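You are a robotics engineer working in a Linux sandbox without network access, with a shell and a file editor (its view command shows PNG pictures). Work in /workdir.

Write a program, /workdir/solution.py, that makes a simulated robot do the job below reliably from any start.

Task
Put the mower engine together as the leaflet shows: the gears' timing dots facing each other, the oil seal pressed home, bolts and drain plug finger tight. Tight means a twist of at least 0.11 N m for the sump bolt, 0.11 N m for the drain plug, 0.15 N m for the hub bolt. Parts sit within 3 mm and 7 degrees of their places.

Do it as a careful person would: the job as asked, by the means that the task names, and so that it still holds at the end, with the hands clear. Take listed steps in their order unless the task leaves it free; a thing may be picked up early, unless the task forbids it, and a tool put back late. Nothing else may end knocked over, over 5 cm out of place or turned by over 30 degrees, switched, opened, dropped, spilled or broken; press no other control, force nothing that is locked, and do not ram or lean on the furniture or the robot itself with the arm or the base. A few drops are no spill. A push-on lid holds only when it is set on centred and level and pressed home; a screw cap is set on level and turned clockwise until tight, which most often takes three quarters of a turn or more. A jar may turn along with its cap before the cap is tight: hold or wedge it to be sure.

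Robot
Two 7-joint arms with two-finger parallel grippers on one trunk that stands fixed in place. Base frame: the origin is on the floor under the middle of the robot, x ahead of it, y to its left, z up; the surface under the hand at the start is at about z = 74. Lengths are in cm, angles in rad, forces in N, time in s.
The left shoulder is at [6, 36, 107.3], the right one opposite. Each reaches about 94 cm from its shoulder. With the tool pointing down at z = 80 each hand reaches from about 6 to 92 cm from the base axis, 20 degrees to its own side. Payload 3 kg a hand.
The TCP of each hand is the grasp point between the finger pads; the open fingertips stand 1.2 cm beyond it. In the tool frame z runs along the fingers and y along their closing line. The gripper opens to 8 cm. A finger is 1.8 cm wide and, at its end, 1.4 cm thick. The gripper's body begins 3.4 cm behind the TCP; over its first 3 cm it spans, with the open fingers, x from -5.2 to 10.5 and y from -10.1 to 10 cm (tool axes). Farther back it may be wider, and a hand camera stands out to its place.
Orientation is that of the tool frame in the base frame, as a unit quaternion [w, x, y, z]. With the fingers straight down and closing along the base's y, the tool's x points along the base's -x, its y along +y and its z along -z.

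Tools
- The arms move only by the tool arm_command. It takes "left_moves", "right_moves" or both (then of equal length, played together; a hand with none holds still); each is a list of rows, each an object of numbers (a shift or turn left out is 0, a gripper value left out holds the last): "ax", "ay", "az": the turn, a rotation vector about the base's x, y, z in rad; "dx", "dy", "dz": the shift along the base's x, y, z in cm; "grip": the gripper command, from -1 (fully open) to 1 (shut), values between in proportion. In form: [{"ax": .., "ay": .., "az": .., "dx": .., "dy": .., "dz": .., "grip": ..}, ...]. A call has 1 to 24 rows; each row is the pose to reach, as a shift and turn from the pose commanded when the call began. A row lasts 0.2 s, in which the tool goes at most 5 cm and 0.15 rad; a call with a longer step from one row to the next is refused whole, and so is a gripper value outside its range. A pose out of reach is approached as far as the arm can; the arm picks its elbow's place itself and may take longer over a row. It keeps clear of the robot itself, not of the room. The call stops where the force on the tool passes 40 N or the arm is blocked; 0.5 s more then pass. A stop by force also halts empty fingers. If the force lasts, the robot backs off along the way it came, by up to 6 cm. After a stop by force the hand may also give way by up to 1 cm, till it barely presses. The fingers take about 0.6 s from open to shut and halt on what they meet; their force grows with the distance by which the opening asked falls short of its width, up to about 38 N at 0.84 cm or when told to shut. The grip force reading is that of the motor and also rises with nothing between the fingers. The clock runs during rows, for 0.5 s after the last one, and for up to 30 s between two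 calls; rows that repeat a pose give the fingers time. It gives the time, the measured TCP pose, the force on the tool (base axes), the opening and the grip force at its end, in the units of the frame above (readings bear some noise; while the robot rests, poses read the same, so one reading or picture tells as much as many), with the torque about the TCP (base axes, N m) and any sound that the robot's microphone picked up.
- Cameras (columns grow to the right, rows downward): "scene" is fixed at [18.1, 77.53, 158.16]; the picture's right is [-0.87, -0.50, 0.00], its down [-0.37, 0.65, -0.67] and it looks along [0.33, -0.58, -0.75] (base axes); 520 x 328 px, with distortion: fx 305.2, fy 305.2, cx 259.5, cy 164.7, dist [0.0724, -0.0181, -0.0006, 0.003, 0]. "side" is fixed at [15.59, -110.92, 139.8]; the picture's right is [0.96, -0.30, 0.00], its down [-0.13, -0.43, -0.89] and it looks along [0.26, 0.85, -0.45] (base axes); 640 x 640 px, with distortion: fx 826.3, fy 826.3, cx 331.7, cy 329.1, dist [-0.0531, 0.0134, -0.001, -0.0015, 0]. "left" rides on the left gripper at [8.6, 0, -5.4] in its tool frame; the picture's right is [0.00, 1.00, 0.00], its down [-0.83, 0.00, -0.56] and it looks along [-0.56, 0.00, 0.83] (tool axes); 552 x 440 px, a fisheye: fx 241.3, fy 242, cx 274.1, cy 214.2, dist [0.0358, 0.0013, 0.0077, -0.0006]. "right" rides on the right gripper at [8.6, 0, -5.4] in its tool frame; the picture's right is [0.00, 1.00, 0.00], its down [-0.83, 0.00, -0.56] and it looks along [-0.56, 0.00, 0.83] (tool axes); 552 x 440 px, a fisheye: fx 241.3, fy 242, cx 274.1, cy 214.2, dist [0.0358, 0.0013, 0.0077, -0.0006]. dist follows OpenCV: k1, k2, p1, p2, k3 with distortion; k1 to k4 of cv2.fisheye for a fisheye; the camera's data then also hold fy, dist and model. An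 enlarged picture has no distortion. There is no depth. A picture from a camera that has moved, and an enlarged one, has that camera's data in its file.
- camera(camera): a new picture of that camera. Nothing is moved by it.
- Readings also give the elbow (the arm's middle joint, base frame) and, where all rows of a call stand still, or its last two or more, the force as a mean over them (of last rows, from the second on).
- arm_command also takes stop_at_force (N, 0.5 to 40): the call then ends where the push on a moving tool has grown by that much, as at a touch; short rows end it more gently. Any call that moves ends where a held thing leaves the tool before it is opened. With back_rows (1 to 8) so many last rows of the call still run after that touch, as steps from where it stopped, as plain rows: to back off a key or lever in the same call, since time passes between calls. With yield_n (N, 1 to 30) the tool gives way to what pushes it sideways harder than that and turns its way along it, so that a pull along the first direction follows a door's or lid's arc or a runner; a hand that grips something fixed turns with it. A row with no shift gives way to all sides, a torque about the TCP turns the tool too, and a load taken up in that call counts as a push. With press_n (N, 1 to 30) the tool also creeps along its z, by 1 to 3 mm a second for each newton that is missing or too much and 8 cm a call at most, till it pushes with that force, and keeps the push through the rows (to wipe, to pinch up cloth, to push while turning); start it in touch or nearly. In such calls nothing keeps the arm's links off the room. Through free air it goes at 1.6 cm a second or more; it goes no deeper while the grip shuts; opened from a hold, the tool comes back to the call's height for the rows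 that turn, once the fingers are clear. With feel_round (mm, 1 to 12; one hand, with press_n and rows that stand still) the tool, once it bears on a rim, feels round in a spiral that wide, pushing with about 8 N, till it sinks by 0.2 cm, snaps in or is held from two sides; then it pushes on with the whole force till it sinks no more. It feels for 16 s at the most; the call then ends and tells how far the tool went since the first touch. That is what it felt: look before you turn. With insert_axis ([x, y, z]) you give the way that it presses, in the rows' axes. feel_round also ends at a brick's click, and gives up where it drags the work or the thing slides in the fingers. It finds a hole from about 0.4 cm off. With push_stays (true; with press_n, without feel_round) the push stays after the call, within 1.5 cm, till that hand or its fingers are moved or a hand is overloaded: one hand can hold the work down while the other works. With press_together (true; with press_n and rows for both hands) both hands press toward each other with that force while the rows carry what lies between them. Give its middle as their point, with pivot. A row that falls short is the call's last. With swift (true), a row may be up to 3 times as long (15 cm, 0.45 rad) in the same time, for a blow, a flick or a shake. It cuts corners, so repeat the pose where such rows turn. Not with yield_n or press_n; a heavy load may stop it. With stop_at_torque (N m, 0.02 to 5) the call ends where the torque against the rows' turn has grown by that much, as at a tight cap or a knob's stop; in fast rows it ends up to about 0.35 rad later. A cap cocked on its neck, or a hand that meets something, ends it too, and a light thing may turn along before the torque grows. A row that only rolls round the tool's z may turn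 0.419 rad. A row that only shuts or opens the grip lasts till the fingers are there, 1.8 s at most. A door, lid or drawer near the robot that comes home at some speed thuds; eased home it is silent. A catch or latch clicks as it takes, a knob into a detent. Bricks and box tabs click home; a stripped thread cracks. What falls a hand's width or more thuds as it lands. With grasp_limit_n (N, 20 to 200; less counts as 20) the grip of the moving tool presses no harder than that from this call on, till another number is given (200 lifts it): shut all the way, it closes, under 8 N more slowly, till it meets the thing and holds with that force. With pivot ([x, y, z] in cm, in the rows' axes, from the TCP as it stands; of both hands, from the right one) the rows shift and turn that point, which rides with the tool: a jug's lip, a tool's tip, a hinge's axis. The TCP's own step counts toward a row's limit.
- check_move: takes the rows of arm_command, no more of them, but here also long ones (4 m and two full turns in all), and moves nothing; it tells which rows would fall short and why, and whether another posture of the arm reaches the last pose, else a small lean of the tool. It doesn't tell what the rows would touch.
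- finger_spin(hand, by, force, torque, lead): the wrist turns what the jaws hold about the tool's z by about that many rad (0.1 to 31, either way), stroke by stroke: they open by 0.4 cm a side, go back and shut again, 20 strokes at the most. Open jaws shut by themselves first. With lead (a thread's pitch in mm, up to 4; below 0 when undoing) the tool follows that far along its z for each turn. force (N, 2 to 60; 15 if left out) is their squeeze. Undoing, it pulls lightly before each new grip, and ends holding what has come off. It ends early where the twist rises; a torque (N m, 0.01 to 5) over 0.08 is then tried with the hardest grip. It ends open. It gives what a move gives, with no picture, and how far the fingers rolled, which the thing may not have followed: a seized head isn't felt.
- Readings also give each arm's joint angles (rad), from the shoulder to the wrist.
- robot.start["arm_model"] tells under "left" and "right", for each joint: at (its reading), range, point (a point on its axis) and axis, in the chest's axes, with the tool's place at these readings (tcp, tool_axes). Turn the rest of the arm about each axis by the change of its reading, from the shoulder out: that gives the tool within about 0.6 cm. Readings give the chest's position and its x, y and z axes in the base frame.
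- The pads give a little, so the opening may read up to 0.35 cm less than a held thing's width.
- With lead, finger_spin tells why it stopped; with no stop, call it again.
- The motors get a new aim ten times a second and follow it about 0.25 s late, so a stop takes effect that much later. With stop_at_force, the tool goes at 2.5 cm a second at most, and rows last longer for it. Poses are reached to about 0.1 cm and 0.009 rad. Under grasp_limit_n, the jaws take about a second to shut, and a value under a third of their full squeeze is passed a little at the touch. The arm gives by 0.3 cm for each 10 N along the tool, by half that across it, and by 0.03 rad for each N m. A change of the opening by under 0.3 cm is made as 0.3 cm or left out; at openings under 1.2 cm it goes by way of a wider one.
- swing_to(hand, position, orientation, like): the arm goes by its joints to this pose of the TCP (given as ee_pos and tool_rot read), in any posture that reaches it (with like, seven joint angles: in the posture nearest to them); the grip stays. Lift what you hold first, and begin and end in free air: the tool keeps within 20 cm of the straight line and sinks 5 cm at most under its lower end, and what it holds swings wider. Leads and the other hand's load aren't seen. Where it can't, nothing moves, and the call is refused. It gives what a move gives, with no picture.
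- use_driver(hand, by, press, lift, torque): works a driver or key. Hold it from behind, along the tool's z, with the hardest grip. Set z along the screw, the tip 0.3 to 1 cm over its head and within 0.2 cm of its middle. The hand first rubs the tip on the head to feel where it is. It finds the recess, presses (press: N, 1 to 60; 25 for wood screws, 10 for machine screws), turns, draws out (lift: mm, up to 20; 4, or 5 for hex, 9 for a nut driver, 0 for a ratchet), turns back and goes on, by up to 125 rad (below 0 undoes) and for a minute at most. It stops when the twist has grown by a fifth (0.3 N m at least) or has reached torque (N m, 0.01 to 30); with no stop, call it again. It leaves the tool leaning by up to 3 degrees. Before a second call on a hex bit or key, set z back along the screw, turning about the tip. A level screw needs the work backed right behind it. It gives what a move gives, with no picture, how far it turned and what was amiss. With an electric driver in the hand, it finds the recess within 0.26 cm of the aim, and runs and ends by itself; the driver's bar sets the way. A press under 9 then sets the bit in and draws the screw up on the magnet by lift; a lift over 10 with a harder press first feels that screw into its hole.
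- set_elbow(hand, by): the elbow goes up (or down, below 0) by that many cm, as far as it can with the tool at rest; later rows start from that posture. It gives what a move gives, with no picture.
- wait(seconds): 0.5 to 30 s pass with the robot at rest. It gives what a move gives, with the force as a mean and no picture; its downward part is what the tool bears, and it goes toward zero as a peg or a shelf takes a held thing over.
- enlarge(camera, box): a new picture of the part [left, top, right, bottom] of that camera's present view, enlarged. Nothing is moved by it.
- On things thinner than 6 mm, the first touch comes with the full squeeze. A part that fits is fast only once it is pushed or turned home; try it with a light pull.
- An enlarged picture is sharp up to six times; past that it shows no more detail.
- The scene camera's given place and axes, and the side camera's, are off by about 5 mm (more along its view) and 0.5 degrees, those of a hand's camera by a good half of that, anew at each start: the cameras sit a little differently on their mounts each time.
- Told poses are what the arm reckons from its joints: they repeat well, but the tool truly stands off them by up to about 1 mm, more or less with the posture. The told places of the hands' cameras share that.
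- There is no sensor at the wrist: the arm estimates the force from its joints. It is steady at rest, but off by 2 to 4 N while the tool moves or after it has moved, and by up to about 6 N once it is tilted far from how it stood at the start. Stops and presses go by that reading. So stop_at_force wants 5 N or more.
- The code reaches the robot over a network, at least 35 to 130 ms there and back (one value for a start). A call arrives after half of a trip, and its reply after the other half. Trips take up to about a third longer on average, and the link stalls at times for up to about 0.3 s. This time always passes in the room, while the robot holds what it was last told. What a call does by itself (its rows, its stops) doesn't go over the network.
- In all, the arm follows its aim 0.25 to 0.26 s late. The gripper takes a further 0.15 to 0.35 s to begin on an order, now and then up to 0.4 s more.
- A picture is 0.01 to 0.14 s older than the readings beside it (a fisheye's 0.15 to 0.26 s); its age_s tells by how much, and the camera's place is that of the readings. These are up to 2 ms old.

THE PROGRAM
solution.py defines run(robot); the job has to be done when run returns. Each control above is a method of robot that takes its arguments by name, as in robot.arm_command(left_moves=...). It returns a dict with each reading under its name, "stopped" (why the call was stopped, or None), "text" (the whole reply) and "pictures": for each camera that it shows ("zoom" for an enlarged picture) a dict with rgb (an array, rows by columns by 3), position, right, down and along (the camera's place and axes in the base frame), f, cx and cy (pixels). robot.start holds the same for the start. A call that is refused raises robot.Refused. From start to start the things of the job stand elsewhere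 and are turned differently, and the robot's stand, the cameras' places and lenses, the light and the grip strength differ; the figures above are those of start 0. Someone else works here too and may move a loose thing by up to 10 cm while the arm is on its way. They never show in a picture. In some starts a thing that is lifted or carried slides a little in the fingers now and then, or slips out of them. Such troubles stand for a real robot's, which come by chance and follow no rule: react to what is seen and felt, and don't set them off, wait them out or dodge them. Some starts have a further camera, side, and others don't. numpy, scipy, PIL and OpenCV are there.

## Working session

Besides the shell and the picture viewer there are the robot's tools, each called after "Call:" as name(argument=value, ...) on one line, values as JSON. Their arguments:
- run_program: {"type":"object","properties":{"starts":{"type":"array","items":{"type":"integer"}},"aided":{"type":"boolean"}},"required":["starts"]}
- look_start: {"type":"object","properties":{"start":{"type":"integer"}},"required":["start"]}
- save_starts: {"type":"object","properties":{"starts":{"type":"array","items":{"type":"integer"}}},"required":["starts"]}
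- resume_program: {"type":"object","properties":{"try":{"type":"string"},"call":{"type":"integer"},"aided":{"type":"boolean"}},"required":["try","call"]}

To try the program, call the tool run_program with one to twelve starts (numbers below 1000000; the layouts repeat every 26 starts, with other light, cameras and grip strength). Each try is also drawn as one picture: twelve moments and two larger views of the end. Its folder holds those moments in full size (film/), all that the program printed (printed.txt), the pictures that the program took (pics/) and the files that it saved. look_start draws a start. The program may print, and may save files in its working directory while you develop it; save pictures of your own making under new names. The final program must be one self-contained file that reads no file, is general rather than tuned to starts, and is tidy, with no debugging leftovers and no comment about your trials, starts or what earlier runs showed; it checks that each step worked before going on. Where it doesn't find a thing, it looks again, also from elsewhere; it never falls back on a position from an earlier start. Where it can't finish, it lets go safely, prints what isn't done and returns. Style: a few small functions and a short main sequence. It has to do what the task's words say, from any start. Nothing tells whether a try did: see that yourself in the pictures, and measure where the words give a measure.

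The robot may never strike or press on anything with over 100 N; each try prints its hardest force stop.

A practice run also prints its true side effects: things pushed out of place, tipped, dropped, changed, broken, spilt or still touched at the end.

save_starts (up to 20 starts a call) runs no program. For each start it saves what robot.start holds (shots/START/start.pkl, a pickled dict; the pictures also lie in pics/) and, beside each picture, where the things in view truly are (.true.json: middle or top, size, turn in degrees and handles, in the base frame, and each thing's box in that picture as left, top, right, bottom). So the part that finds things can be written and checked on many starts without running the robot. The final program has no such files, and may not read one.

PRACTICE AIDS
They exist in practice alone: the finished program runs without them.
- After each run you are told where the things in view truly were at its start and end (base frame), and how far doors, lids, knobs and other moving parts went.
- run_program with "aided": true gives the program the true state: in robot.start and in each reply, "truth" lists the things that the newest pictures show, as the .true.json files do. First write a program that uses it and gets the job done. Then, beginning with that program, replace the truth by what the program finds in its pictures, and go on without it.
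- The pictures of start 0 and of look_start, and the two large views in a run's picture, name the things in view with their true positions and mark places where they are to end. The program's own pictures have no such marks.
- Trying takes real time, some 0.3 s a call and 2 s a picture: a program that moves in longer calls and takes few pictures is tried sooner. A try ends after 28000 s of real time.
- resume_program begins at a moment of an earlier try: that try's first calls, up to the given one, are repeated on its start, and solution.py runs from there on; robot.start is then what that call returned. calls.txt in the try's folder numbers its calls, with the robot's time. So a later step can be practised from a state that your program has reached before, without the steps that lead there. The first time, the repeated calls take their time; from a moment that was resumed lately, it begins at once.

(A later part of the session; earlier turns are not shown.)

Call:
run_program(starts=[39,41,59,40,42,44,45])

```text
start 39: the program ran to its end; ended at 3469 s after 1653 calls; force stops 1, the hardest at 40 N; side effects: none; picture: runs/049_start39/film.png
truly, at the start (base frame, cm): crank gear middle [74.3, 43.7, 75.1], turned 38.0 degrees; camshaft middle [53.2, 20.0, 78.0], turned -89.0 degrees; governor gear middle [48.5, 49.7, 75.1], turned -107.0 degrees; governor spool middle [45.2, 16.6, 74.7], turned 10.0 degrees; oil strainer middle [54.1, -9.5, 75.5], turned 163.0 degrees; thrust washer middle [29.5, -18.5, 75.5], turned -90.0 degrees; dowel pin middle [42.6, -8.3, 75.2], turned -129.0 degrees; dowel pin middle [32.9, -8.7, 75.2], turned -81.0 degrees; sump gasket middle [51.1, -23.8, 75.3], turned -90.0 degrees; sump cover middle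 [31.2, 25.7, 76.6], turned -67.0 degrees; drive pulley middle [44.5, 42.4, 74.9], turned 141.0 degrees; drive hub middle [62.9, 19.9, 75.6], turned 8.0 degrees; oil seal middle [40.6, -17.6, 74.4], turned -79.0 degrees; sump bolt middle [40.9, -32.1, 74.6], turned -82.0 degrees; sump bolt middle [32.2, -23.5, 74.6], turned -135.0 degrees; sump bolt middle [31.9, -39.4, 74.6], turned 138.0 degrees
truly, at the end (base frame, cm): crank gear middle [43.0, 2.8, 82.1], turned -90.0 degrees; camshaft middle [43.0, 8.2, 80.4], turned -91.0 degrees; governor gear middle [38.0, 6.9, 82.1], turned 140.0 degrees; governor spool middle [38.0, 6.9, 83.8], turned -6.0 degrees; oil strainer middle [37.6, 0.4, 81.3], turned 119.0 degrees; thrust washer middle [43.0, 2.8, 83.3], turned -14.0 degrees; dowel pin middle [42.1, 13.9, 82.0], turned 53.0 degrees; dowel pin middle [41.1, -3.5, 82.0], turned 176.0 degrees; sump gasket middle [41.3, 5.2, 82.1], turned -90.0 degrees; sump cover middle [41.4, 5.1, 84.8], turned -90.0 degrees; drive pulley middle [43.0, 2.8, 88.8], turned 6.0 degrees; drive hub middle [43.0, 2.8, 91.3], turned 85.0 degrees; oil seal middle [43.0, 2.8, 87.3], turned -49.0 degrees; sump bolt middle [36.7, 10.7, 83.6], turned -73.0 degrees; sump bolt middle [47.5, 11.8, 83.6], turned 34.0 degrees; sump bolt middle [47.3, -2.0, 83.6], turned 1.0 degrees
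Done: the engine is together.
SUM t3469 1653 calls cpu 438 ['the governor gear is not where it was.', 'the washer slipped out.', 'the gasket slipped out.', 'the sump bolt slipped out.', 'the sump bolt slipped out.', 'the hub slipped out.']

start 41: the program ran to its end; ended at 2907 s after 1371 calls; force stops 0; side effects: none; picture: runs/049_start41/film.png
truly, at the start (base frame, cm): crank gear middle [67.1, 61.0, 75.1], turned 150.0 degrees; camshaft middle [61.6, 48.8, 78.0], turned 45.0 degrees; governor gear middle [59.9, 35.4, 75.1], turned -62.0 degrees; governor spool middle [72.0, 39.1, 74.7], turned -138.0 degrees; oil strainer middle [71.0, 0.9, 75.5], turned -168.0 degrees; thrust washer middle [39.5, -8.5, 75.5], turned -90.0 degrees; dowel pin middle [39.8, 15.8, 75.2], turned 157.0 degrees; dowel pin middle [46.6, -2.7, 75.2], turned 10.0 degrees; sump gasket middle [61.1, -13.8, 75.3], turned -90.0 degrees; sump cover middle [41.7, 40.4, 76.6], turned -48.0 degrees; drive pulley middle [82.1, 54.3, 74.9], turned 24.0 degrees; drive hub middle [70.8, 20.2, 75.6], turned 118.0 degrees; oil seal middle [42.5, -2.9, 74.4], turned 179.0 degrees; sump bolt middle [48.0, -31.8, 74.7], turned 51.0 degrees; sump bolt middle [35.8, -0.9, 74.6], turned 124.0 degrees; sump bolt middle [64.4, 3.5, 74.6], turned -160.0 degrees
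truly, at the end (base frame, cm): crank gear middle [53.0, 12.8, 82.1], turned -90.0 degrees; camshaft middle [53.0, 18.2, 80.4], turned -89.0 degrees; governor gear middle [48.0, 16.8, 82.1], turned 87.0 degrees; oil strainer middle [47.6, 10.4, 81.3], turned 177.0 degrees; thrust washer middle [53.0, 12.8, 83.3], turned 55.0 degrees; dowel pin middle [51.1, 6.5, 82.0], turned -53.0 degrees; dowel pin middle [52.1, 23.9, 82.0], turned -1.0 degrees; sump gasket middle [51.4, 15.2, 82.1], turned -90.0 degrees; sump cover middle [51.4, 15.2, 84.8], turned -90.0 degrees; drive pulley middle [53.0, 12.8, 88.8], turned 84.0 degrees; drive hub middle [53.0, 12.8, 91.3], turned 88.0 degrees; oil seal middle [53.0, 12.8, 87.3], turned -49.0 degrees; sump bolt middle [44.9, 7.9, 83.6], turned 128.0 degrees; sump bolt middle [57.3, 8.0, 83.6], turned -51.0 degrees; sump bolt middle [57.5, 21.8, 83.6], turned -47.0 degrees; sump bolt middle [46.7, 20.7, 83.6], turned 153.0 degrees
Done: the engine is together.
SUM t2906 1371 calls cpu 225 ['the hand met something on its way down.']

start 59: the program ran to its end; ended at 3749 s after 1511 calls; force stops 0; side effects: none; picture: runs/049_start59/film.png
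truly, at the start (base frame, cm): crank gear middle [69.2, 42.7, 75.1], turned -166.0 degrees; camshaft middle [70.2, 8.3, 78.0], turned 116.0 degrees; governor gear middle [53.0, 4.8, 75.1], turned -78.0 degrees; governor spool middle [82.4, 2.2, 74.7], turned 71.0 degrees; oil strainer middle [50.1, -53.2, 75.5], turned 59.0 degrees; thrust washer middle [54.5, -28.5, 75.5], turned -90.0 degrees; dowel pin middle [67.7, -14.0, 75.8], turned -24.0 degrees; dowel pin middle [53.9, -21.3, 75.2], turned -16.0 degrees; sump gasket middle [76.1, -33.8, 75.3], turned -90.0 degrees; sump cover middle [64.2, 26.0, 76.6], turned 86.0 degrees; drive pulley middle [91.2, 27.5, 74.9], turned 114.0 degrees; drive hub middle [81.3, 8.0, 75.6], turned 175.0 degrees; oil seal middle [83.9, -20.5, 74.4], turned -171.0 degrees; sump bolt middle [76.8, -1.7, 75.0], turned -6.0 degrees; sump bolt middle [53.9, -3.1, 74.7], turned -112.0 degrees; sump bolt middle [86.3, -27.4, 74.7], turned 136.0 degrees
truly, at the end (base frame, cm): crank gear middle [68.0, -7.2, 82.1], turned -91.0 degrees; camshaft middle [68.0, -1.8, 80.4], turned -90.0 degrees; governor gear middle [63.0, -3.1, 82.1], turned -71.0 degrees; oil strainer middle [62.6, -9.5, 81.3], turned -77.0 degrees; thrust washer middle [68.0, -7.2, 83.3], turned -45.0 degrees; dowel pin middle [66.1, -13.5, 82.0], turned -167.0 degrees; dowel pin middle [67.1, 3.9, 82.0], turned 6.0 degrees; sump gasket middle [66.4, -4.8, 82.1], turned -90.0 degrees; sump cover middle [66.4, -4.8, 84.8], turned -90.0 degrees; drive pulley middle [91.2, 27.5, 74.9], turned 114.0 degrees; drive hub middle [82.0, 14.8, 75.6], turned 175.0 degrees; oil seal middle [83.9, -20.5, 74.4], turned -171.0 degrees; sump bolt middle [76.7, -2.1, 75.0],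 turned -106.0 degrees; sump bolt middle [60.0, -12.1, 84.3], turned 173.0 degrees; sump bolt middle [72.5, 1.8, 84.3], turned 115.0 degrees; sump bolt middle [72.3, -12.0, 84.3], turned -61.0 degrees
Not done: sump bolt, drain plug, seal, pulley, hub, hub bolt (no hand gets at the sump bolt).
SUM t3749 1511 calls cpu 1231 ['the spool is not where it was.', 'the dowel is not where it was pushed.', 'the dowel slipped out.', 'the sump bolt slipped out.', 'no hand gets at the sump bolt.', 'no hand gets at the sump bolt.', 'no hand gets at the sump bolt.', 'no hand gets at the sump bolt.', 'no hand gets at the sump bolt.', 'no hand gets at the sump bolt.', 'no hand gets at the sump bolt.', 'no hand gets at the sump bolt.', 'the fingers did not get down to the sump bolt.', 'no hand gets at the sump bolt.']

start 40: the program ran to its end; ended at 3397 s after 1502 calls; force stops 0; side effects: en bolt3 on the floor; picture: runs/049_start40/film.png
truly, at the start (base frame, cm): crank gear middle [65.6, -2.5, 75.1], turned 10.0 degrees; camshaft middle [74.0, 14.9, 78.0], turned -7.0 degrees; governor gear middle [72.4, -17.0, 75.1], turned -168.0 degrees; governor spool middle [72.1, 23.3, 74.7], turned 46.0 degrees; oil strainer middle [50.6, -50.5, 75.5], turned 45.0 degrees; thrust washer middle [39.5, -38.5, 75.5], turned -90.0 degrees; dowel pin middle [44.8, -25.3, 75.8], turned -154.0 degrees; dowel pin middle [38.2, -56.6, 75.2], turned -106.0 degrees; sump gasket middle [61.1, -43.8, 75.3], turned -90.0 degrees; sump cover middle [48.8, 6.7, 76.6], turned -32.0 degrees; drive pulley middle [69.9, 5.3, 74.9], turned -91.0 degrees; drive hub middle [89.5, 13.5, 75.6], turned 40.0 degrees; oil seal middle [75.5, -10.8, 74.4], turned 52.0 degrees;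 sump bolt middle [38.0, -27.5, 74.6], turned 133.0 degrees; sump bolt middle [60.9, -56.4, 74.7], turned 127.0 degrees; sump bolt middle [37.3, -16.4, 74.7], turned 176.0 degrees
truly, at the end (base frame, cm): crank gear middle [53.0, -17.2, 82.1], turned -91.0 degrees; camshaft middle [53.0, -11.8, 80.4], turned -90.0 degrees; governor gear middle [48.0, -13.1, 82.1], turned -115.0 degrees; governor spool middle [48.0, -13.1, 83.8], turned 137.0 degrees; oil strainer middle [47.6, -19.6, 81.3], turned -97.0 degrees; thrust washer middle [53.0, -17.2, 83.3], turned 135.0 degrees; dowel pin middle [51.1, -23.5, 82.0], turned -180.0 degrees; sump gasket middle [51.4, -14.9, 82.1], turned -90.0 degrees; sump cover middle [51.3, -14.8, 84.8], turned -90.0 degrees; drive pulley middle [69.9, 5.3, 74.9], turned -91.0 degrees; drive hub middle [89.5, 13.5, 75.6], turned 40.0 degrees; oil seal middle [75.5, -10.8, 74.4], turned 52.0 degrees; sump bolt middle [46.7, -9.3, 84.3], turned 111.0 degrees; sump bolt middle [57.3, -22.0, 84.3], turned -47.0 degrees; sump bolt middle [57.5, -8.2, 84.3], turned 65.0 degrees; sump bolt middle [-5.3, -46.5, 0.7], turned 52.0 degrees
Not done: sump bolt, drain plug, seal, pulley, hub, hub bolt (the sump bolt is not in sight).
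SUM t3397 1501 calls cpu 1038 ['the camshaft slipped out.', 'the governor gear slipped out.', 'the sump bolt slipped out.', 'no hand gets at the sump bolt.', 'no hand gets at the sump bolt.', 'the sump bolt is not in sight.', 'no hand gets at the sump bolt.', 'no hand gets at the sump bolt.', 'the sump bolt is not in sight.', 'the sump bolt is not where it was.', 'no hand gets at the sump bolt.', 'the sump bolt is not in sight.']

start 42: the program ran to its end; ended at 2922 s after 1355 calls; force stops 0; side effects: none; picture: runs/049_start42/film.png
truly, at the start (base frame, cm): crank gear middle [68.7, 42.7, 75.1], turned 80.0 degrees; camshaft middle [83.2, 62.1, 78.0], turned 76.0 degrees; governor gear middle [74.4, 20.1, 75.1], turned -9.0 degrees; governor spool middle [48.7, 33.2, 74.7], turned 126.0 degrees; oil strainer middle [66.2, -26.3, 75.5], turned -171.0 degrees; thrust washer middle [44.5, -3.5, 75.5], turned -90.0 degrees; dowel pin middle [42.5, 27.5, 75.2], turned -111.0 degrees; dowel pin middle [56.1, -22.7, 75.2], turned 78.0 degrees; sump gasket middle [66.1, -8.8, 75.3], turned -90.0 degrees; sump cover middle [48.5, 49.1, 76.6], turned -85.0 degrees; drive pulley middle [78.1, 40.6, 74.9], turned 113.0 degrees; drive hub middle [69.3, 56.5, 75.6], turned -110.0 degrees; oil seal middle [79.4, -9.6, 74.4], turned -158.0 degrees; sump bolt middle [49.5, 3.8, 74.6], turned -11.0 degrees; sump bolt middle [40.1, 1.7, 74.7], turned -154.0 degrees; sump bolt middle [40.6, -14.5, 74.6], turned 136.0 degrees
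truly, at the end (base frame, cm): crank gear middle [58.0, 17.8, 82.1], turned -90.0 degrees; camshaft middle [58.0, 23.2, 80.4], turned -89.0 degrees; governor gear middle [53.0, 21.9, 82.1], turned 176.0 degrees; governor spool middle [53.0, 21.9, 83.8], turned 126.0 degrees; oil strainer middle [52.6, 15.4, 81.3], turned 39.0 degrees; thrust washer middle [58.0, 17.8, 83.3], turned 76.0 degrees; dowel pin middle [56.0, 11.5, 82.0], turned -138.0 degrees; dowel pin middle [57.1, 28.9, 82.0], turned -131.0 degrees; sump gasket middle [56.4, 20.2, 82.1], turned -90.0 degrees; sump cover middle [56.3, 20.2, 84.8], turned -90.0 degrees; drive pulley middle [58.0, 17.8, 88.8], turned 53.0 degrees; drive hub middle [58.0, 17.8, 91.3], turned -140.0 degrees; oil seal middle [58.0, 17.8, 87.3], turned -118.0 degrees; sump bolt middle [62.5, 26.8, 83.6], turned 156.0 degrees; sump bolt middle [62.3, 13.0, 83.6], turned 3.0 degrees; sump bolt middle [51.7, 25.7, 83.6], turned -168.0 degrees
Done: the engine is together.
SUM t2922 1355 calls cpu 208 ['the sump bolt slipped out.']

start 44: the program ran to its end; ended at 3290 s after 1551 calls; force stops 1, the hardest at 64 N; side effects: none; picture: runs/049_start44/film.png
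truly, at the start (base frame, cm): crank gear middle [57.4, 50.9, 75.1], turned -52.0 degrees; camshaft middle [67.9, 20.3, 78.0], turned -54.0 degrees; governor gear middle [39.3, 18.5, 75.1], turned -111.0 degrees; governor spool middle [72.0, -0.2, 74.7], turned 170.0 degrees; oil strainer middle [74.4, -8.9, 75.5], turned 44.0 degrees; thrust washer middle [39.5, -18.5, 75.5], turned -90.0 degrees; dowel pin middle [47.1, -10.4, 75.2], turned -48.0 degrees; dowel pin middle [44.2, -42.9, 75.2], turned -101.0 degrees; sump gasket middle [61.1, -23.8, 75.3], turned -90.0 degrees; sump cover middle [43.8, 34.9, 76.6], turned -80.0 degrees; drive pulley middle [78.0, 33.1, 74.9], turned -5.0 degrees; drive hub middle [36.7, 4.0, 75.6], turned -69.0 degrees; oil seal middle [62.1, -17.5, 74.4], turned -54.0 degrees; sump bolt middle [43.2, -26.2, 74.6], turned -170.0 degrees; sump bolt middle [46.5, -14.4, 74.6], turned -61.0 degrees; sump bolt middle [36.2, -7.4, 74.6], turned -167.0 degrees
truly, at the end (base frame, cm): crank gear middle [53.0, 2.8, 82.1], turned -89.0 degrees; camshaft middle [53.0, 8.2, 80.4], turned -89.0 degrees; governor gear middle [48.0, 6.9, 82.1], turned -4.0 degrees; governor spool middle [48.0, 6.9, 83.8], turned -39.0 degrees; oil strainer middle [47.6, 0.4, 81.3], turned 57.0 degrees; thrust washer middle [53.0, 2.8, 83.3], turned 130.0 degrees; dowel pin middle [52.1, 13.9, 82.0], turned -22.0 degrees; dowel pin middle [51.1, -3.5, 82.0], turned -143.0 degrees; sump gasket middle [51.4, 5.2, 82.1], turned -90.0 degrees; sump cover middle [51.4, 5.2, 84.8], turned -90.0 degrees; drive pulley middle [53.0, 2.8, 88.8], turned -34.0 degrees; drive hub middle [53.0, 2.8, 91.3], turned 126.0 degrees; oil seal middle [53.0, 2.8, 87.3], turned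 -11.0 degrees; sump bolt middle [46.7, 10.7, 83.6], turned -95.0 degrees; sump bolt middle [45.0, -2.1, 83.6], turned -83.0 degrees; sump bolt middle [57.5, 11.8, 83.6], turned 19.0 degrees
Done: the engine is together.
SUM t3290 1551 calls cpu 353 ['the fingers missed the governor gear.', 'the sump bolt slipped out.', 'the sump bolt slipped out.']

start 45: the program ran to its end; ended at 3315 s after 1561 calls; force stops 0; side effects: none; picture: runs/049_start45/film.png
truly, at the start (base frame, cm): crank gear middle [83.8, 53.5, 75.1], turned 21.0 degrees; camshaft middle [68.6, 60.2, 78.0], turned -18.0 degrees; governor gear middle [80.6, 31.8, 75.1], turned 174.0 degrees; governor spool middle [78.3, 58.6, 74.7], turned -106.0 degrees; oil strainer middle [47.0, 25.1, 75.5], turned 11.0 degrees; thrust washer middle [49.5, 1.5, 75.5], turned -90.0 degrees; dowel pin middle [52.3, 6.8, 75.2], turned -54.0 degrees; dowel pin middle [53.7, -6.1, 75.2], turned 56.0 degrees; sump gasket middle [71.1, -3.8, 75.3], turned -90.0 degrees; sump cover middle [53.6, 53.2, 76.6], turned -93.0 degrees; drive pulley middle [80.7, 65.6, 74.9], turned 178.0 degrees; drive hub middle [75.3, 41.5, 75.6], turned -146.0 degrees; oil seal middle [67.3, -21.0, 74.4], turned -117.0 degrees; sump bolt middle [84.2, 18.1, 74.7], turned 7.0 degrees; sump bolt middle [44.5, 6.5, 74.6], turned 149.0 degrees; sump bolt middle [45.3, -8.3, 74.6], turned 179.0 degrees
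truly, at the end (base frame, cm): crank gear middle [63.0, 22.8, 82.1], turned -90.0 degrees; camshaft middle [63.0, 28.2, 80.4], turned -89.0 degrees; governor gear middle [58.0, 26.9, 82.1], turned 154.0 degrees; governor spool middle [58.0, 26.8, 83.8], turned -60.0 degrees; oil strainer middle [57.6, 20.4, 81.3], turned 56.0 degrees; thrust washer middle [63.0, 22.8, 83.3], turned 11.0 degrees; dowel pin middle [62.1, 33.9, 82.0], turned -55.0 degrees; dowel pin middle [61.0, 16.5, 82.0], turned 131.0 degrees; sump gasket middle [61.3, 25.2, 82.1], turned -90.0 degrees; sump cover middle [61.3, 25.2, 84.8], turned -90.0 degrees; drive pulley middle [63.0, 22.8, 88.8], turned 148.0 degrees; drive hub middle [63.0, 22.8, 91.3], turned -53.0 degrees; oil seal middle [63.0, 22.8, 87.3], turned 102.0 degrees; sump bolt middle [67.5, 31.8, 83.6], turned 29.0 degrees; sump bolt middle [67.3, 18.0, 83.6], turned -152.0 degrees; sump bolt middle [55.0, 17.9, 83.6], turned -97.0 degrees
Done: the engine is together.
SUM t3315 1561 calls cpu 328 ['the crank gear slipped out.', 'the governor gear slipped out.', 'the hub bolt slipped out.']
```

```bash
cd /workdir; grep -n "Trouble\|^>> \(shift\|nudge\|install\|approach\)" runs/049_start40/log.txt | sed -n '/sump bolt/p' | cut -c1-210 | head -70
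```

```text
635:>> install 548 t1169 sump bolt
636:>> approach 548 t1169 sump bolt@[7.8, -39.3, 0.7]/83 right cost 2.4 w0.769999991707599 o1.669999991707599 to [4.3, -4.8, 9.5]/0
679:>> install 579 t1233 sump bolt
680:>> approach 579 t1233 sump bolt@[-15.7, 0.7, 0.7]/83 left cost 5.2 w0.769999991707599 o1.669999991707599 to [4.5, 9.0, 9.5]/0
724:>> install 611 t1298 sump bolt
725:>> approach 611 t1298 sump bolt@[-15.0, -10.4, 0.7]/84 right cost 2.8 wNone o1.5 to [-13.8, 23.9, 0.4]/84
741:>> shift 621 t1318 sump bolt@[-15.0, -10.3, 0.7]/83 right cost 2.8 wNone o1.5 to [-13.8, 23.9, 0.4]/84
766:>> approach 636 t1358 sump bolt@[-11.9, 22.0, 0.7]/83 right cost 2.8 w0.769999991707599 o1.669999991707599 to [-6.3, 7.9, 9.5]/0
805:>> install 663 t1406 sump bolt
806:>> approach 663 t1406 sump bolt@[-16.9, -3.9, 0.7]/84 right cost 2.6 wNone o5.75 to [-14.3, 23.1, 0.4]/84
821:>> shift 672 t1422 sump bolt@[-16.9, -3.8, 0.7]/83 right cost 2.6 wNone o5.75 to [-14.3, 23.1, 0.4]/84
845:>> approach 686 t1459 sump bolt@[-11.9, 22.0, 0.7]/83 right cost 3.2 w0.769999991707599 o1.669999991707599 to [-8.0, -4.9, 9.5]/0
870:Trouble: the sump bolt slipped out.
965:>> install 813 t1737 sump bolt
966:Trouble: no hand gets at the sump bolt.
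999:>> install 854 t1849 sump bolt
1000:Trouble: no hand gets at the sump bolt.
1099:>> install 966 t2112 sump bolt
1100:Trouble: the sump bolt is not in sight.
1149:>> install 1025 t2246 sump bolt
1150:Trouble: no hand gets at the sump bolt.
1213:>> install 1095 t2422 sump bolt
1214:Trouble: no hand gets at the sump bolt.
1315:>> install 1211 t2697 sump bolt
1316:Trouble: the sump bolt is not in sight.
1415:>> install 1326 t2958 sump bolt
1416:>> approach 1326 t2958 sump bolt@[8.1, -5.7, 0.4]/90 right cost 12.7 wNone o7.5 to [9.4, -10.4, -0.1]/90
1426:Trouble: the sump bolt is not where it was.
1472:>> install 1385 t3108 sump bolt
1473:Trouble: no hand gets at the sump bolt.
1572:>> install 1500 t3389 sump bolt
1573:Trouble: the sump bolt is not in sight.
```

```bash
cd /workdir && grep -n "Trouble\|^>> \(shift\|nudge\|install\|approach\)" runs/049_start59/log.txt | cut -c1-210 | sed -n '/sump bolt/p;/spool/p;/dowel/p' | head -90
```

```text
319:>> install 264 t574 spool
346:>> approach 285 t624 spool@[14.5, 9.3, 0.6] left cost 6.5 wNone o2.0 to [-12.0, 20.0, 0.0]/0
355:Trouble: the spool is not where it was.
408:>> install 345 t770 spool
409:>> approach 345 t770 spool@[10.4, 16.4, 0.7] left cost 2.9 w1.3 o2.2 to [-5.0, 4.0, 9.0]/0
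443:>> install 373 t824 dowel
444:>> approach 373 t824 dowel@[-14.1, -14.2, 1.2] left cost 1.9 w1 o1.9 to [-0.9, 11.0, 6.8]/0
499:>> install 420 t914 dowel
500:>> approach 420 t914 dowel@[-0.3, -6.7, 1.8] right cost 4.8 wNone o7.5 to [1.2, -8.7, 0.1]/0
510:>> nudge 430 t942 dowel@[-0.3, -6.9, 1.8] right cost 4.8 wNone o7.5 to [1.2, -8.7, 0.1]/0
523:>> approach 443 t962 dowel@[-0.3, -6.8, 1.8] right cost 4.9 wNone o7.5 to [1.2, -8.8, 0.1]/0
532:>> nudge 452 t988 dowel@[-0.3, -6.9, 1.9] right cost 4.9 wNone o7.5 to [1.2, -8.8, 0.1]/0
545:Trouble: the dowel is not where it was pushed.
604:>> install 516 t1132 dowel
605:>> approach 516 t1132 dowel@[-0.3, -6.8, 1.8] right cost 7.4 wNone o7.5 to [0.8, -9.1, 0.1]/0
612:>> approach 521 t1160 dowel@[-0.5, -6.7, 1.8] right cost 7.5 wNone o7.5 to [0.8, -8.8, 0.1]/0
621:>> nudge 529 t1185 dowel@[-0.3, -6.9, 1.8] right cost 7.5 wNone o7.5 to [0.8, -8.8, 0.1]/0
634:>> approach 542 t1207 dowel@[-0.3, -6.8, 1.8] right cost 6.4 wNone o7.5 to [1.3, -8.9, 0.1]/0
643:>> nudge 551 t1235 dowel@[-0.3, -6.9, 1.8] right cost 6.4 wNone o7.5 to [1.3, -8.9, 0.1]/0
656:>> approach 564 t1257 dowel@[2.9, -7.4, 0.2]/89 right cost 11.8 wNone o7.5 to [3.3, -11.1, -0.3]/89
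667:>> nudge 573 t1285 dowel@[2.9, -7.4, 0.2]/89 right cost 11.8 wNone o7.5 to [3.3, -11.1, -0.3]/89
680:>> approach 586 t1306 dowel@[-0.3, -6.8, 1.8] right cost 6.8 wNone o7.5 to [0.5, -9.3, 0.1]/0
689:>> nudge 595 t1334 dowel@[-0.3, -6.9, 1.8] right cost 6.8 wNone o7.5 to [0.5, -9.3, 0.1]/0
702:>> approach 608 t1356 dowel@[0.2, -9.3, 0.8]/71 right cost 4.9 wNone o1.5 to [-11.1, 19.3, 0.4]/71
712:>> shift 616 t1374 dowel@[0.1, -9.3, 0.9]/71 right cost 4.9 wNone o1.5 to [-11.1, 19.3, 0.4]/71
734:>> approach 632 t1419 dowel@[-12.1, 20.1, 0.5]/90 right cost 4.6 wNone o1.75 to [-12.0, 20.0, 0.1]/9
745:>> shift 641 t1434 dowel@[-12.1, 20.1, 0.5]/90 right cost 4.6 wNone o1.75 to [-12.0, 20.0, 0.1]/9
773:>> approach 665 t1486 dowel@[-12.0, 19.9, 1.2] left cost 2.1 w1 o1.9 to [-1.9, -6.3, 6.8]/0
790:Trouble: the dowel slipped out.
839:>> install 729 t1635 dowel
840:>> approach 729 t1635 dowel@[-9.7, 17.0, 0.5]/90 left cost 9.2 wNone o1.75 to [-12.0, 20.0, 0.3]/0
851:>> shift 737 t1653 dowel@[-9.8, 17.2, 0.5]/90 left cost 9.2 wNone o1.75 to [-12.0, 20.0, 0.3]/0
878:>> approach 759 t1694 dowel@[-12.0, 20.0, 1.2] right cost 2.8 w1 o1.9 to [-1.9, -6.3, 6.8]/0
1009:>> install 867 t1927 sump bolt
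1010:>> approach 867 t1927 sump bolt@[-14.0, 4.0, 0.6]/83 left cost 3.4 w0.769999991707599 o1.669999991707599 to [-8.0, -4.9, 9.5]/0
1047:>> install 892 t1977 sump bolt
1048:>> approach 892 t1977 sump bolt@[-12.5, -6.1, 0.6]/83 left cost 5.0 wNone o5.75 to [-13.4, 24.2, 0.4]/83
1063:>> shift 901 t1994 sump bolt@[-12.5, -6.0, 0.6]/83 left cost 5.0 wNone o5.75 to [-13.4, 24.2, 0.4]/83
1088:>> approach 916 t2039 sump bolt@[-12.0, 22.0, 0.6]/83 right cost 2.8 w0.769999991707599 o1.669999991707599 to [4.3, -4.8, 9.5]/0
1109:Trouble: the sump bolt slipped out.
1153:>> install 982 t2191 sump bolt
1154:>> approach 982 t2191 sump bolt@[-12.0, 22.1, 0.7]/83 right cost 2.9 w0.769999991707599 o1.669999991707599 to [4.3, -4.8, 9.5]/0
1193:>> install 1008 t2257 sump bolt
1194:>> approach 1008 t2257 sump bolt@[18.3, -20.2, 0.6]/83 right cost 2.0 wNone o1.25 to [-12.5, 21.3, 0.4]/83
1209:>> shift 1017 t2278 sump bolt@[18.2, -20.4, 0.7]/84 right cost 2.0 wNone o1.25 to [-12.5, 21.3, 0.4]/83
1236:>> approach 1034 t2332 sump bolt@[-10.0, 21.7, 0.7]/83 left cost 2.8 w0.769999991707599 o1.669999991707599 to [4.5, 9.0, 9.5]/0
1281:>> install 1067 t2399 sump bolt
1282:Trouble: no hand gets at the sump bolt.
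1318:>> install 1111 t2527 sump bolt
1319:Trouble: no hand gets at the sump bolt.
1354:>> install 1154 t2655 sump bolt
1355:Trouble: no hand gets at the sump bolt.
1389:>> install 1196 t2777 sump bolt
1390:Trouble: no hand gets at the sump bolt.
1425:>> install 1239 t2905 sump bolt
1426:Trouble: no hand gets at the sump bolt.
1460:>> install 1281 t3029 sump bolt
1461:>> approach 1281 t3029 sump bolt@[8.9, 5.5, 1.0]/93 left cost 16.8 wNone o7.5 to [7.1, 8.6, 0.6]/93
1476:>> nudge 1289 t3070 sump bolt@[8.8, 5.6, 1.0]/94 left cost 16.8 wNone o7.5 to [7.1, 8.6, 0.6]/93
1491:Trouble: no hand gets at the sump bolt.
1527:>> install 1348 t3234 sump bolt
1528:Trouble: no hand gets at the sump bolt.
1562:>> install 1390 t3360 sump bolt
1563:>> approach 1390 t3360 sump bolt@[8.9, 5.5, 1.0]/93 left cost 17.9 wNone o7.5 to [7.2, 8.5, 0.6]/93
1578:>> nudge 1398 t3401 sump bolt@[8.8, 5.6, 1.0]/94 left cost 17.9 wNone o7.5 to [7.2, 8.5, 0.6]/93
1591:Trouble: no hand gets at the sump bolt.
1626:>> install 1454 t3559 sump bolt
1627:>> approach 1454 t3559 sump bolt@[8.8, 5.1, 0.7]/84 left cost 15.8 wNone o7.5 to [8.9, 5.7, -0.1]/84
1643:>> nudge 1463 t3605 sump bolt@[8.7, 5.2, 1.0]/94 left cost 15.8 wNone o7.5 to [8.9, 5.7, -0.1]/84
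1647:Trouble: the fingers did not get down to the sump bolt.
1683:>> install 1510 t3717 sump bolt
1684:Trouble: no hand gets at the sump bolt.
```

```bash
cd /workdir && sed -n 845,966p runs/049_start40/log.txt | grep -v "^  fit_" | sed -E 's/ M\[[^]]*\]//; s/ q \[[^]]*\]//' | cut -c1-260 | sed -n 1,32p; grep -n "EXAMINE\|heard" runs/049_start40/log.txt | cut -c1-300 | tail -40
```

```text
>> approach 686 t1459 sump bolt@[-11.9, 22.0, 0.7]/83 right cost 3.2 w0.769999991707599 o1.669999991707599 to [-8.0, -4.9, 9.5]/0
   687 t1464 arm_c r 10x[0.0, 0.0, 22.9, 0.0, 0.0, 0.0]  -> [-11.58, 22.52, 33.96] side -114 tilt 0.1 F[0.3, 0.0, -0.5] o8.0 g0.1 w2
   688 t1466 swing r   -> [-11.51, 21.86, 33.98] side -24 tilt 0.2 F[-0.7, -0.9, 1.0] o8.0 g0.0 dq 0.17 w1
   689 t1467 arm_c r 2x[0.0, 0.0, 0.0, 0.0, 0.0, 0.0] g8.0  -> [-11.52, 21.86, 33.98] side -24 tilt 0.2 F[-0.6, -0.8, 1.3] o8.0 g0.0 w0
   691 t1470 arm_c r 8x[-0.03, -0.02, -21.71, 0.0, 0.0, 0.0]  -> [-11.5, 21.8, 12.25] side -24 tilt 0.2 F[1.7, -0.3, -0.8] o8.0 g0.0 w1
   693 t1471 arm_c r 3x[-0.01, -0.01, -1.3, -0.0, -0.0, -0.01]  -> [-11.48, 21.77, 10.98] side -25 tilt 0.2 F[0.8, 0.6, 0.2] o8.0 g0.1 w1
   694 t1475 arm_c r 9x[0.0, 0.0, -6.21, 0.0, 0.0, -0.0] {'stop_at_force': 10.0} -> [-11.52, 21.77, 4.75] side -25 tilt 0.2 F[0.7, -0.2, 0.8] o8.0 g0.0 w2
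>> pick 695 t1475 sump bolt@[-11.9, 22.0, 0.7]/84 right cost 3.2 w0.769999991707599 o1.669999991707599 to [-8.0, -4.9, 9.5]/0
   696 t1477 arm_c r 2x[0.0, 0.0, 0.0, 0.0, 0.0, 0.0] g1.7  -> [-11.51, 21.77, 4.76] side -25 tilt 0.2 F[0.7, -0.1, 0.8] o1.72 g0.1 w1
   697 t1479 arm_c r 9x[0.01, -0.01, -3.48, 0.0, 0.0, 0.0] {'stop_at_force': 10.0} -> [-11.51, 21.81, 1.25] side -25 tilt 0.2 F[0.1, -0.6, 0.0] o1.72 g0.0 w1
   698 t1481 arm_c r 2x[0.0, 0.0, 0.0, 0.0, 0.0, 0.0] g0.0 {'grasp_limit_n': 200} -> [-11.51, 21.81, 1.26] side -25 tilt 0.2 F[-0.1, -0.6, 0.1] o0.65 g28.7 w1
>> insert 698 t1481 right cost 3.2 w0.769999991707599 o1.669999991707599 to [-8.0, -4.9, 9.5]/0
   699 t1486 arm_c r 12x[0.0, 0.0, 9.4, 0.0, 0.0, 0.0] {'stop_at_force': 30} -> [-11.5, 21.76, 10.66] side -25 tilt 0.2 F[0.2, -0.4, 1.6] o0.65 g28.7 w4
   700 t1487 arm_c r 3x[0.0, 0.0, 0.39, 0.0, 0.0, 0.0] {'stop_at_force': 16} -> [-11.5, 21.76, 11.08] side -25 tilt 0.2 F[0.1, -0.5, 0.4] o0.65 g29.2 w1
   701 t1491 arm_c r 14x[1.25, -6.87, 5.21, -0.07, 0.17, -0.54] {'stop_at_force': 16} -> [-10.32, 14.93, 16.24] side -56 tilt 10.2 F[0.5, 0.7, -0.9] o0.65 g29.2 w3
   702 t1496 arm_c r 19x[-4.13, -6.25, 3.0, -0.13, 0.27, -0.75] {'stop_at_force': 16} -> [-14.4, 8.66, 19.26] side -100 tilt 25.5 F[0.1, 1.2, 0.1] o0.65 g29.0 w3
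   703 t1498 arm_c r 18x[-1.57, -6.49, 0.0, -0.12, 0.35, -0.71] {'stop_at_force': 16} -> [-15.19, 5.34, 19.29] side -120 tilt 34.4 F[0.8, 1.0, -0.3] o0.0 g22.9 w2 heard: thud stopped in row 9 (right hand): the held thing left the tool; the commanded pose is no
Trouble: the sump bolt slipped out.
>> withdraw 703 t1498
   704 t1499 arm_c r 2x[0.0, 0.0, 0.0, 0.0, 0.0, 0.0] g1.0  -> [-15.17, 5.35, 19.3] side -120 tilt 34.4 F[0.9, 1.1, -0.3] o1.0 g0.0 w1 heard: thud, thud
   705 t1501 arm_c r 8x[0.02, 0.01, 2.51, 0.0, 0.0, 0.0]  -> [-15.18, 5.36, 21.79] side -120 tilt 34.4 F[0.7, -0.5, -1.3] o1.0 g0.2 w1
   706 t1503 arm_c r 7x[0.0, 0.0, 12.19, 0.0, 0.0, 0.0]  -> [-15.23, 5.29, 33.99] side -120 tilt 34.3 F[1.7, -0.6, 0.4] o1.0 g0.1 w1
>> take_stock 706 t1503
   707 t1506 swing r   -> [-5.49, -35.43, 34.0] side -150 tilt 0.2 F[-0.1, 1.5, -1.2] o1.0 g0.1 dq 0.03 w1
   708 t1508 arm_c r 3x[0.0, 0.0, 0.0, 0.0, 0.0, 0.0] g8.0  -> [-5.49, -35.45, 33.99] side -150 tilt 0.2 F[-0.3, 1.5, -0.2] o8.0 g0.1 w1
   710 t1510 swing r   -> [18.63, -34.83, 33.95] side -90 tilt 15.0 F[1.3, -1.1, -0.6] o8.0 g0.1 dq 0.02 w1
   712 t1513 swing r   -> [18.43, -3.0, 33.91] side -90 tilt 14.9 F[0.2, -0.6, 0.9] o8.0 g0.1 dq 0.02 w1
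   714 t1516 swing r   -> [-10.97, -3.18, 34.0] side -120 tilt 14.9 F[0.7, -1.3, 1.0] o8.0 g0.1 dq 0.01 w1
   716 t1519 swing r   -> [4.2, 12.85, 34.0] side -60 tilt 15.0 F[0.3, -0.5, 0.1] o8.0 g0.0 dq 0.02 w1
   717 t1521 arm_c r 5x[0.0, 0.0, -7.0, 0.0, 0.0, 0.0] g8.0  -> [4.18, 12.86, 26.98] side -60 tilt 15.0 F[-0.3, -0.1, 0.5] o8.0 g0.0 w1
   719 t1523 arm_c r 6x[0.0, 0.0, 7.01, 0.0, 0.0, 0.0]  -> [4.18, 12.94, 34.05] side -60 tilt 14.9 F[0.5, -0.4, -1.0] o8.0 g0.0 w1
   720 t1525 swing r   -> [-0.09, 14.05, 33.98] side -150 tilt 14.7 F[0.3, -1.2, 0.8] o8.0 g0.0 dq 0.01 w1
1096:EXAMINE 966 sump bolt@[6.1, 60.7, 1.5] -> sump bolt@[4.9, 60.3, 2.6]/180 score 0.17 halo 0.15 
1132:EXAMINE 1009 sump bolt@[0.1, -6.3, 0.8]/85 -> sump bolt@[6.8, -4.1, 0.8]/95 score 0.41 halo 0.06 
1139:EXAMINE 1017 sump bolt@[5.7, 5.0, 1.3]/83 -> sump bolt@[5.0, 4.4, 1.2]/79 score 0.54 halo 0.00 buried
1146:EXAMINE 1025 sump bolt@[0.7, -6.3, 1.3]/83 -> sump bolt@[3.8, -5.2, 3.5]/179 score 0.61 halo 0.00 
1180:EXAMINE 1066 sump bolt@[-8.0, 7.3, 1.2]/83 -> sump bolt@[-6.8, 7.8, 3.2]/180 score 0.36 halo 0.00 buried
1187:EXAMINE 1074 sump bolt@[8.0, -5.8, 1.2]/83 -> sump bolt@[6.6, -6.1, 1.3]/84 score 0.26 halo 0.04 
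1195:EXAMINE 1083 sump bolt@[-1.2, -6.6, 1.3]/83 -> sump bolt@[-2.6, -5.0, 1.3]/84 score 0.48 halo 0.00 buried
1210:EXAMINE 1095 sump bolt@[-3.4, -7.0, 1.3]/84 -> sump bolt@[-1.9, -6.6, 2.3]/177 score 0.66 halo 0.00 
1248:EXAMINE 1139 sump bolt@[-2.3, 10.2, 1.2]/83 -> sump bolt@[-3.3, 9.8, 1.2]/84 score 0.45 halo 0.00 
1255:EXAMINE 1147 sump bolt@[0.4, -6.3, 1.3]/83 -> sump bolt@[1.2, -4.9, 3.2]/180 score 0.65 halo 0.00 buried
1262:EXAMINE 1155 sump bolt@[-7.9, 7.2, 1.3]/84 -> sump bolt@[-6.9, 8.0, 3.2]/180 score 0.41 halo 0.00 
1269:EXAMINE 1163 sump bolt@[-7.0, 7.9, 1.3]/83 -> sump bolt@[-6.5, 8.3, 2.5]/173 score 0.46 halo 0.00 
1276:EXAMINE 1171 sump bolt@[-8.0, -7.8, 1.2]/83 -> sump bolt@[-7.5, -5.3, 1.3]/84 score 0.29 halo 0.06 
1284:EXAMINE 1179 sump bolt@[3.2, 8.1, 13.8] -> sump bolt@[4.7, 9.3, 10.4]/9 score 0.41 halo 0.11 buried
1291:EXAMINE 1187 sump bolt@[2.7, -4.2, 14.0] -> sump bolt@[4.3, -4.8, 10.3] score 0.30 halo 0.37 buried
1298:EXAMINE 1195 sump bolt@[-14.2, 8.2, 1.3] -> sump bolt@[-21.8, 6.2, 0.7]/83 score 0.09 halo 0.26 
1305:EXAMINE 1203 sump bolt@[23.5, 6.0, 1.1] -> sump bolt@[21.0, 6.8, 2.6]/180 score 0.21 halo 0.04 
1312:EXAMINE 1211 sump bolt@[21.0, 7.0, 0.2] -> sump bolt@[23.0, 6.3, 0.6]/84 score 0.11 halo 0.05 
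1347:EXAMINE 1253 sump bolt@[-4.6, -5.7, 1.3]/84 -> sump bolt@[-4.8, -6.1, 1.3]/84 score 0.36 halo 0.00 
1354:EXAMINE 1261 sump bolt@[-4.3, 9.3, 1.3]/83 -> sump bolt@[-5.6, 6.5, 1.4]/90 score 0.43 halo 0.00 buried
1361:EXAMINE 1269 sump bolt@[-7.9, 7.2, 1.2]/84 -> sump bolt@[-8.0, 10.8, 1.3]/83 score 0.19 halo 0.03 
1368:EXAMINE 1277 sump bolt@[8.2, -5.8, 1.3]/84 -> sump bolt@[8.0, -5.6, 0.6]/87 score 0.43 halo 0.06 buried
1375:EXAMINE 1285 sump bolt@[-1.7, -6.7, 1.3]/84 -> sump bolt@[0.2, -5.1, 1.3]/84 score 0.35 halo 0.00 buried
1383:EXAMINE 1293 sump bolt@[-14.2, 8.2, 1.3] -> sump bolt@[-7.4, 14.6, 0.6]/84 score 0.24 halo 0.03 
1390:EXAMINE 1301 sump bolt@[8.0, 7.8, 3.6] -> sump bolt@[5.4, 6.5, 7.9]/66 score 0.08 halo 0.52 
1397:EXAMINE 1309 sump bolt@[3.3, -4.1, 13.5] -> sump bolt@[9.0, -3.2, 2.9] score 0.19 halo 0.44 buried
1404:EXAMINE 1317 sump bolt@[3.5, 8.5, 13.7] -> sump bolt@[3.9, 8.0, 12.8]/142 score 0.29 halo 0.10 
1412:EXAMINE 1326 sump bolt@[8.0, -5.5, 4.5] -> sump bolt@[8.1, -5.7, 0.4]/90 score 0.51 halo 0.04 
1462:EXAMINE 1377 sump bolt@[-7.1, -4.5, 1.3]/83 -> sump bolt@[-6.5, -5.6, 1.3]/83 score 0.27 halo 0.00 
1469:EXAMINE 1385 sump bolt@[-7.9, 7.6, 1.2]/83 -> sump bolt@[-6.4, 8.1, 2.2]/175 score 0.50 halo 0.00 
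1504:EXAMINE 1427 sump bolt@[1.7, -5.7, 1.3]/83 -> sump bolt@[9.4, -3.3, 2.6]/180 score 0.46 halo 0.04 buried
1512:EXAMINE 1436 sump bolt@[7.5, -5.6, 1.3]/84 -> sump bolt@[7.9, -6.2, 1.3]/84 score 0.36 halo 0.07 
1519:EXAMINE 1444 sump bolt@[6.0, -5.1, 1.2]/83 -> sump bolt@[8.1, -2.2, 1.3]/84 score 0.45 halo 0.06 buried
1526:EXAMINE 1452 sump bolt@[-3.1, -6.1, 1.2]/83 -> sump bolt@[-4.0, -5.4, 3.2] score 0.50 halo 0.00 buried
1533:EXAMINE 1460 sump bolt@[8.0, 9.9, 0.8]/80 -> sump bolt@[7.8, 10.3, 1.3]/84 score 0.21 halo 0.04 
1541:EXAMINE 1468 sump bolt@[3.7, -4.4, 13.7] -> sump bolt@[4.3, -4.9, 10.4] score 0.82 halo 0.03 buried
1548:EXAMINE 1476 sump bolt@[2.5, 8.5, 14.0] -> sump bolt@[4.5, 8.9, 10.4] score 0.59 halo 0.11 buried
1555:EXAMINE 1484 sump bolt@[8.1, -5.7, 1.9] -> sump bolt@[6.5, -6.4, 0.9]/90 score 0.30 halo 0.05 
1562:EXAMINE 1492 sump bolt@[5.0, 5.5, 14.0] -> sump bolt@[4.7, 7.1, 11.7]/84 score 0.25 halo 0.11 
1569:EXAMINE 1500 sump bolt@[21.0, 5.5, 0.2] -> sump bolt@[22.8, 5.7, 0.7]/84 score 0.16 halo 0.05 
```

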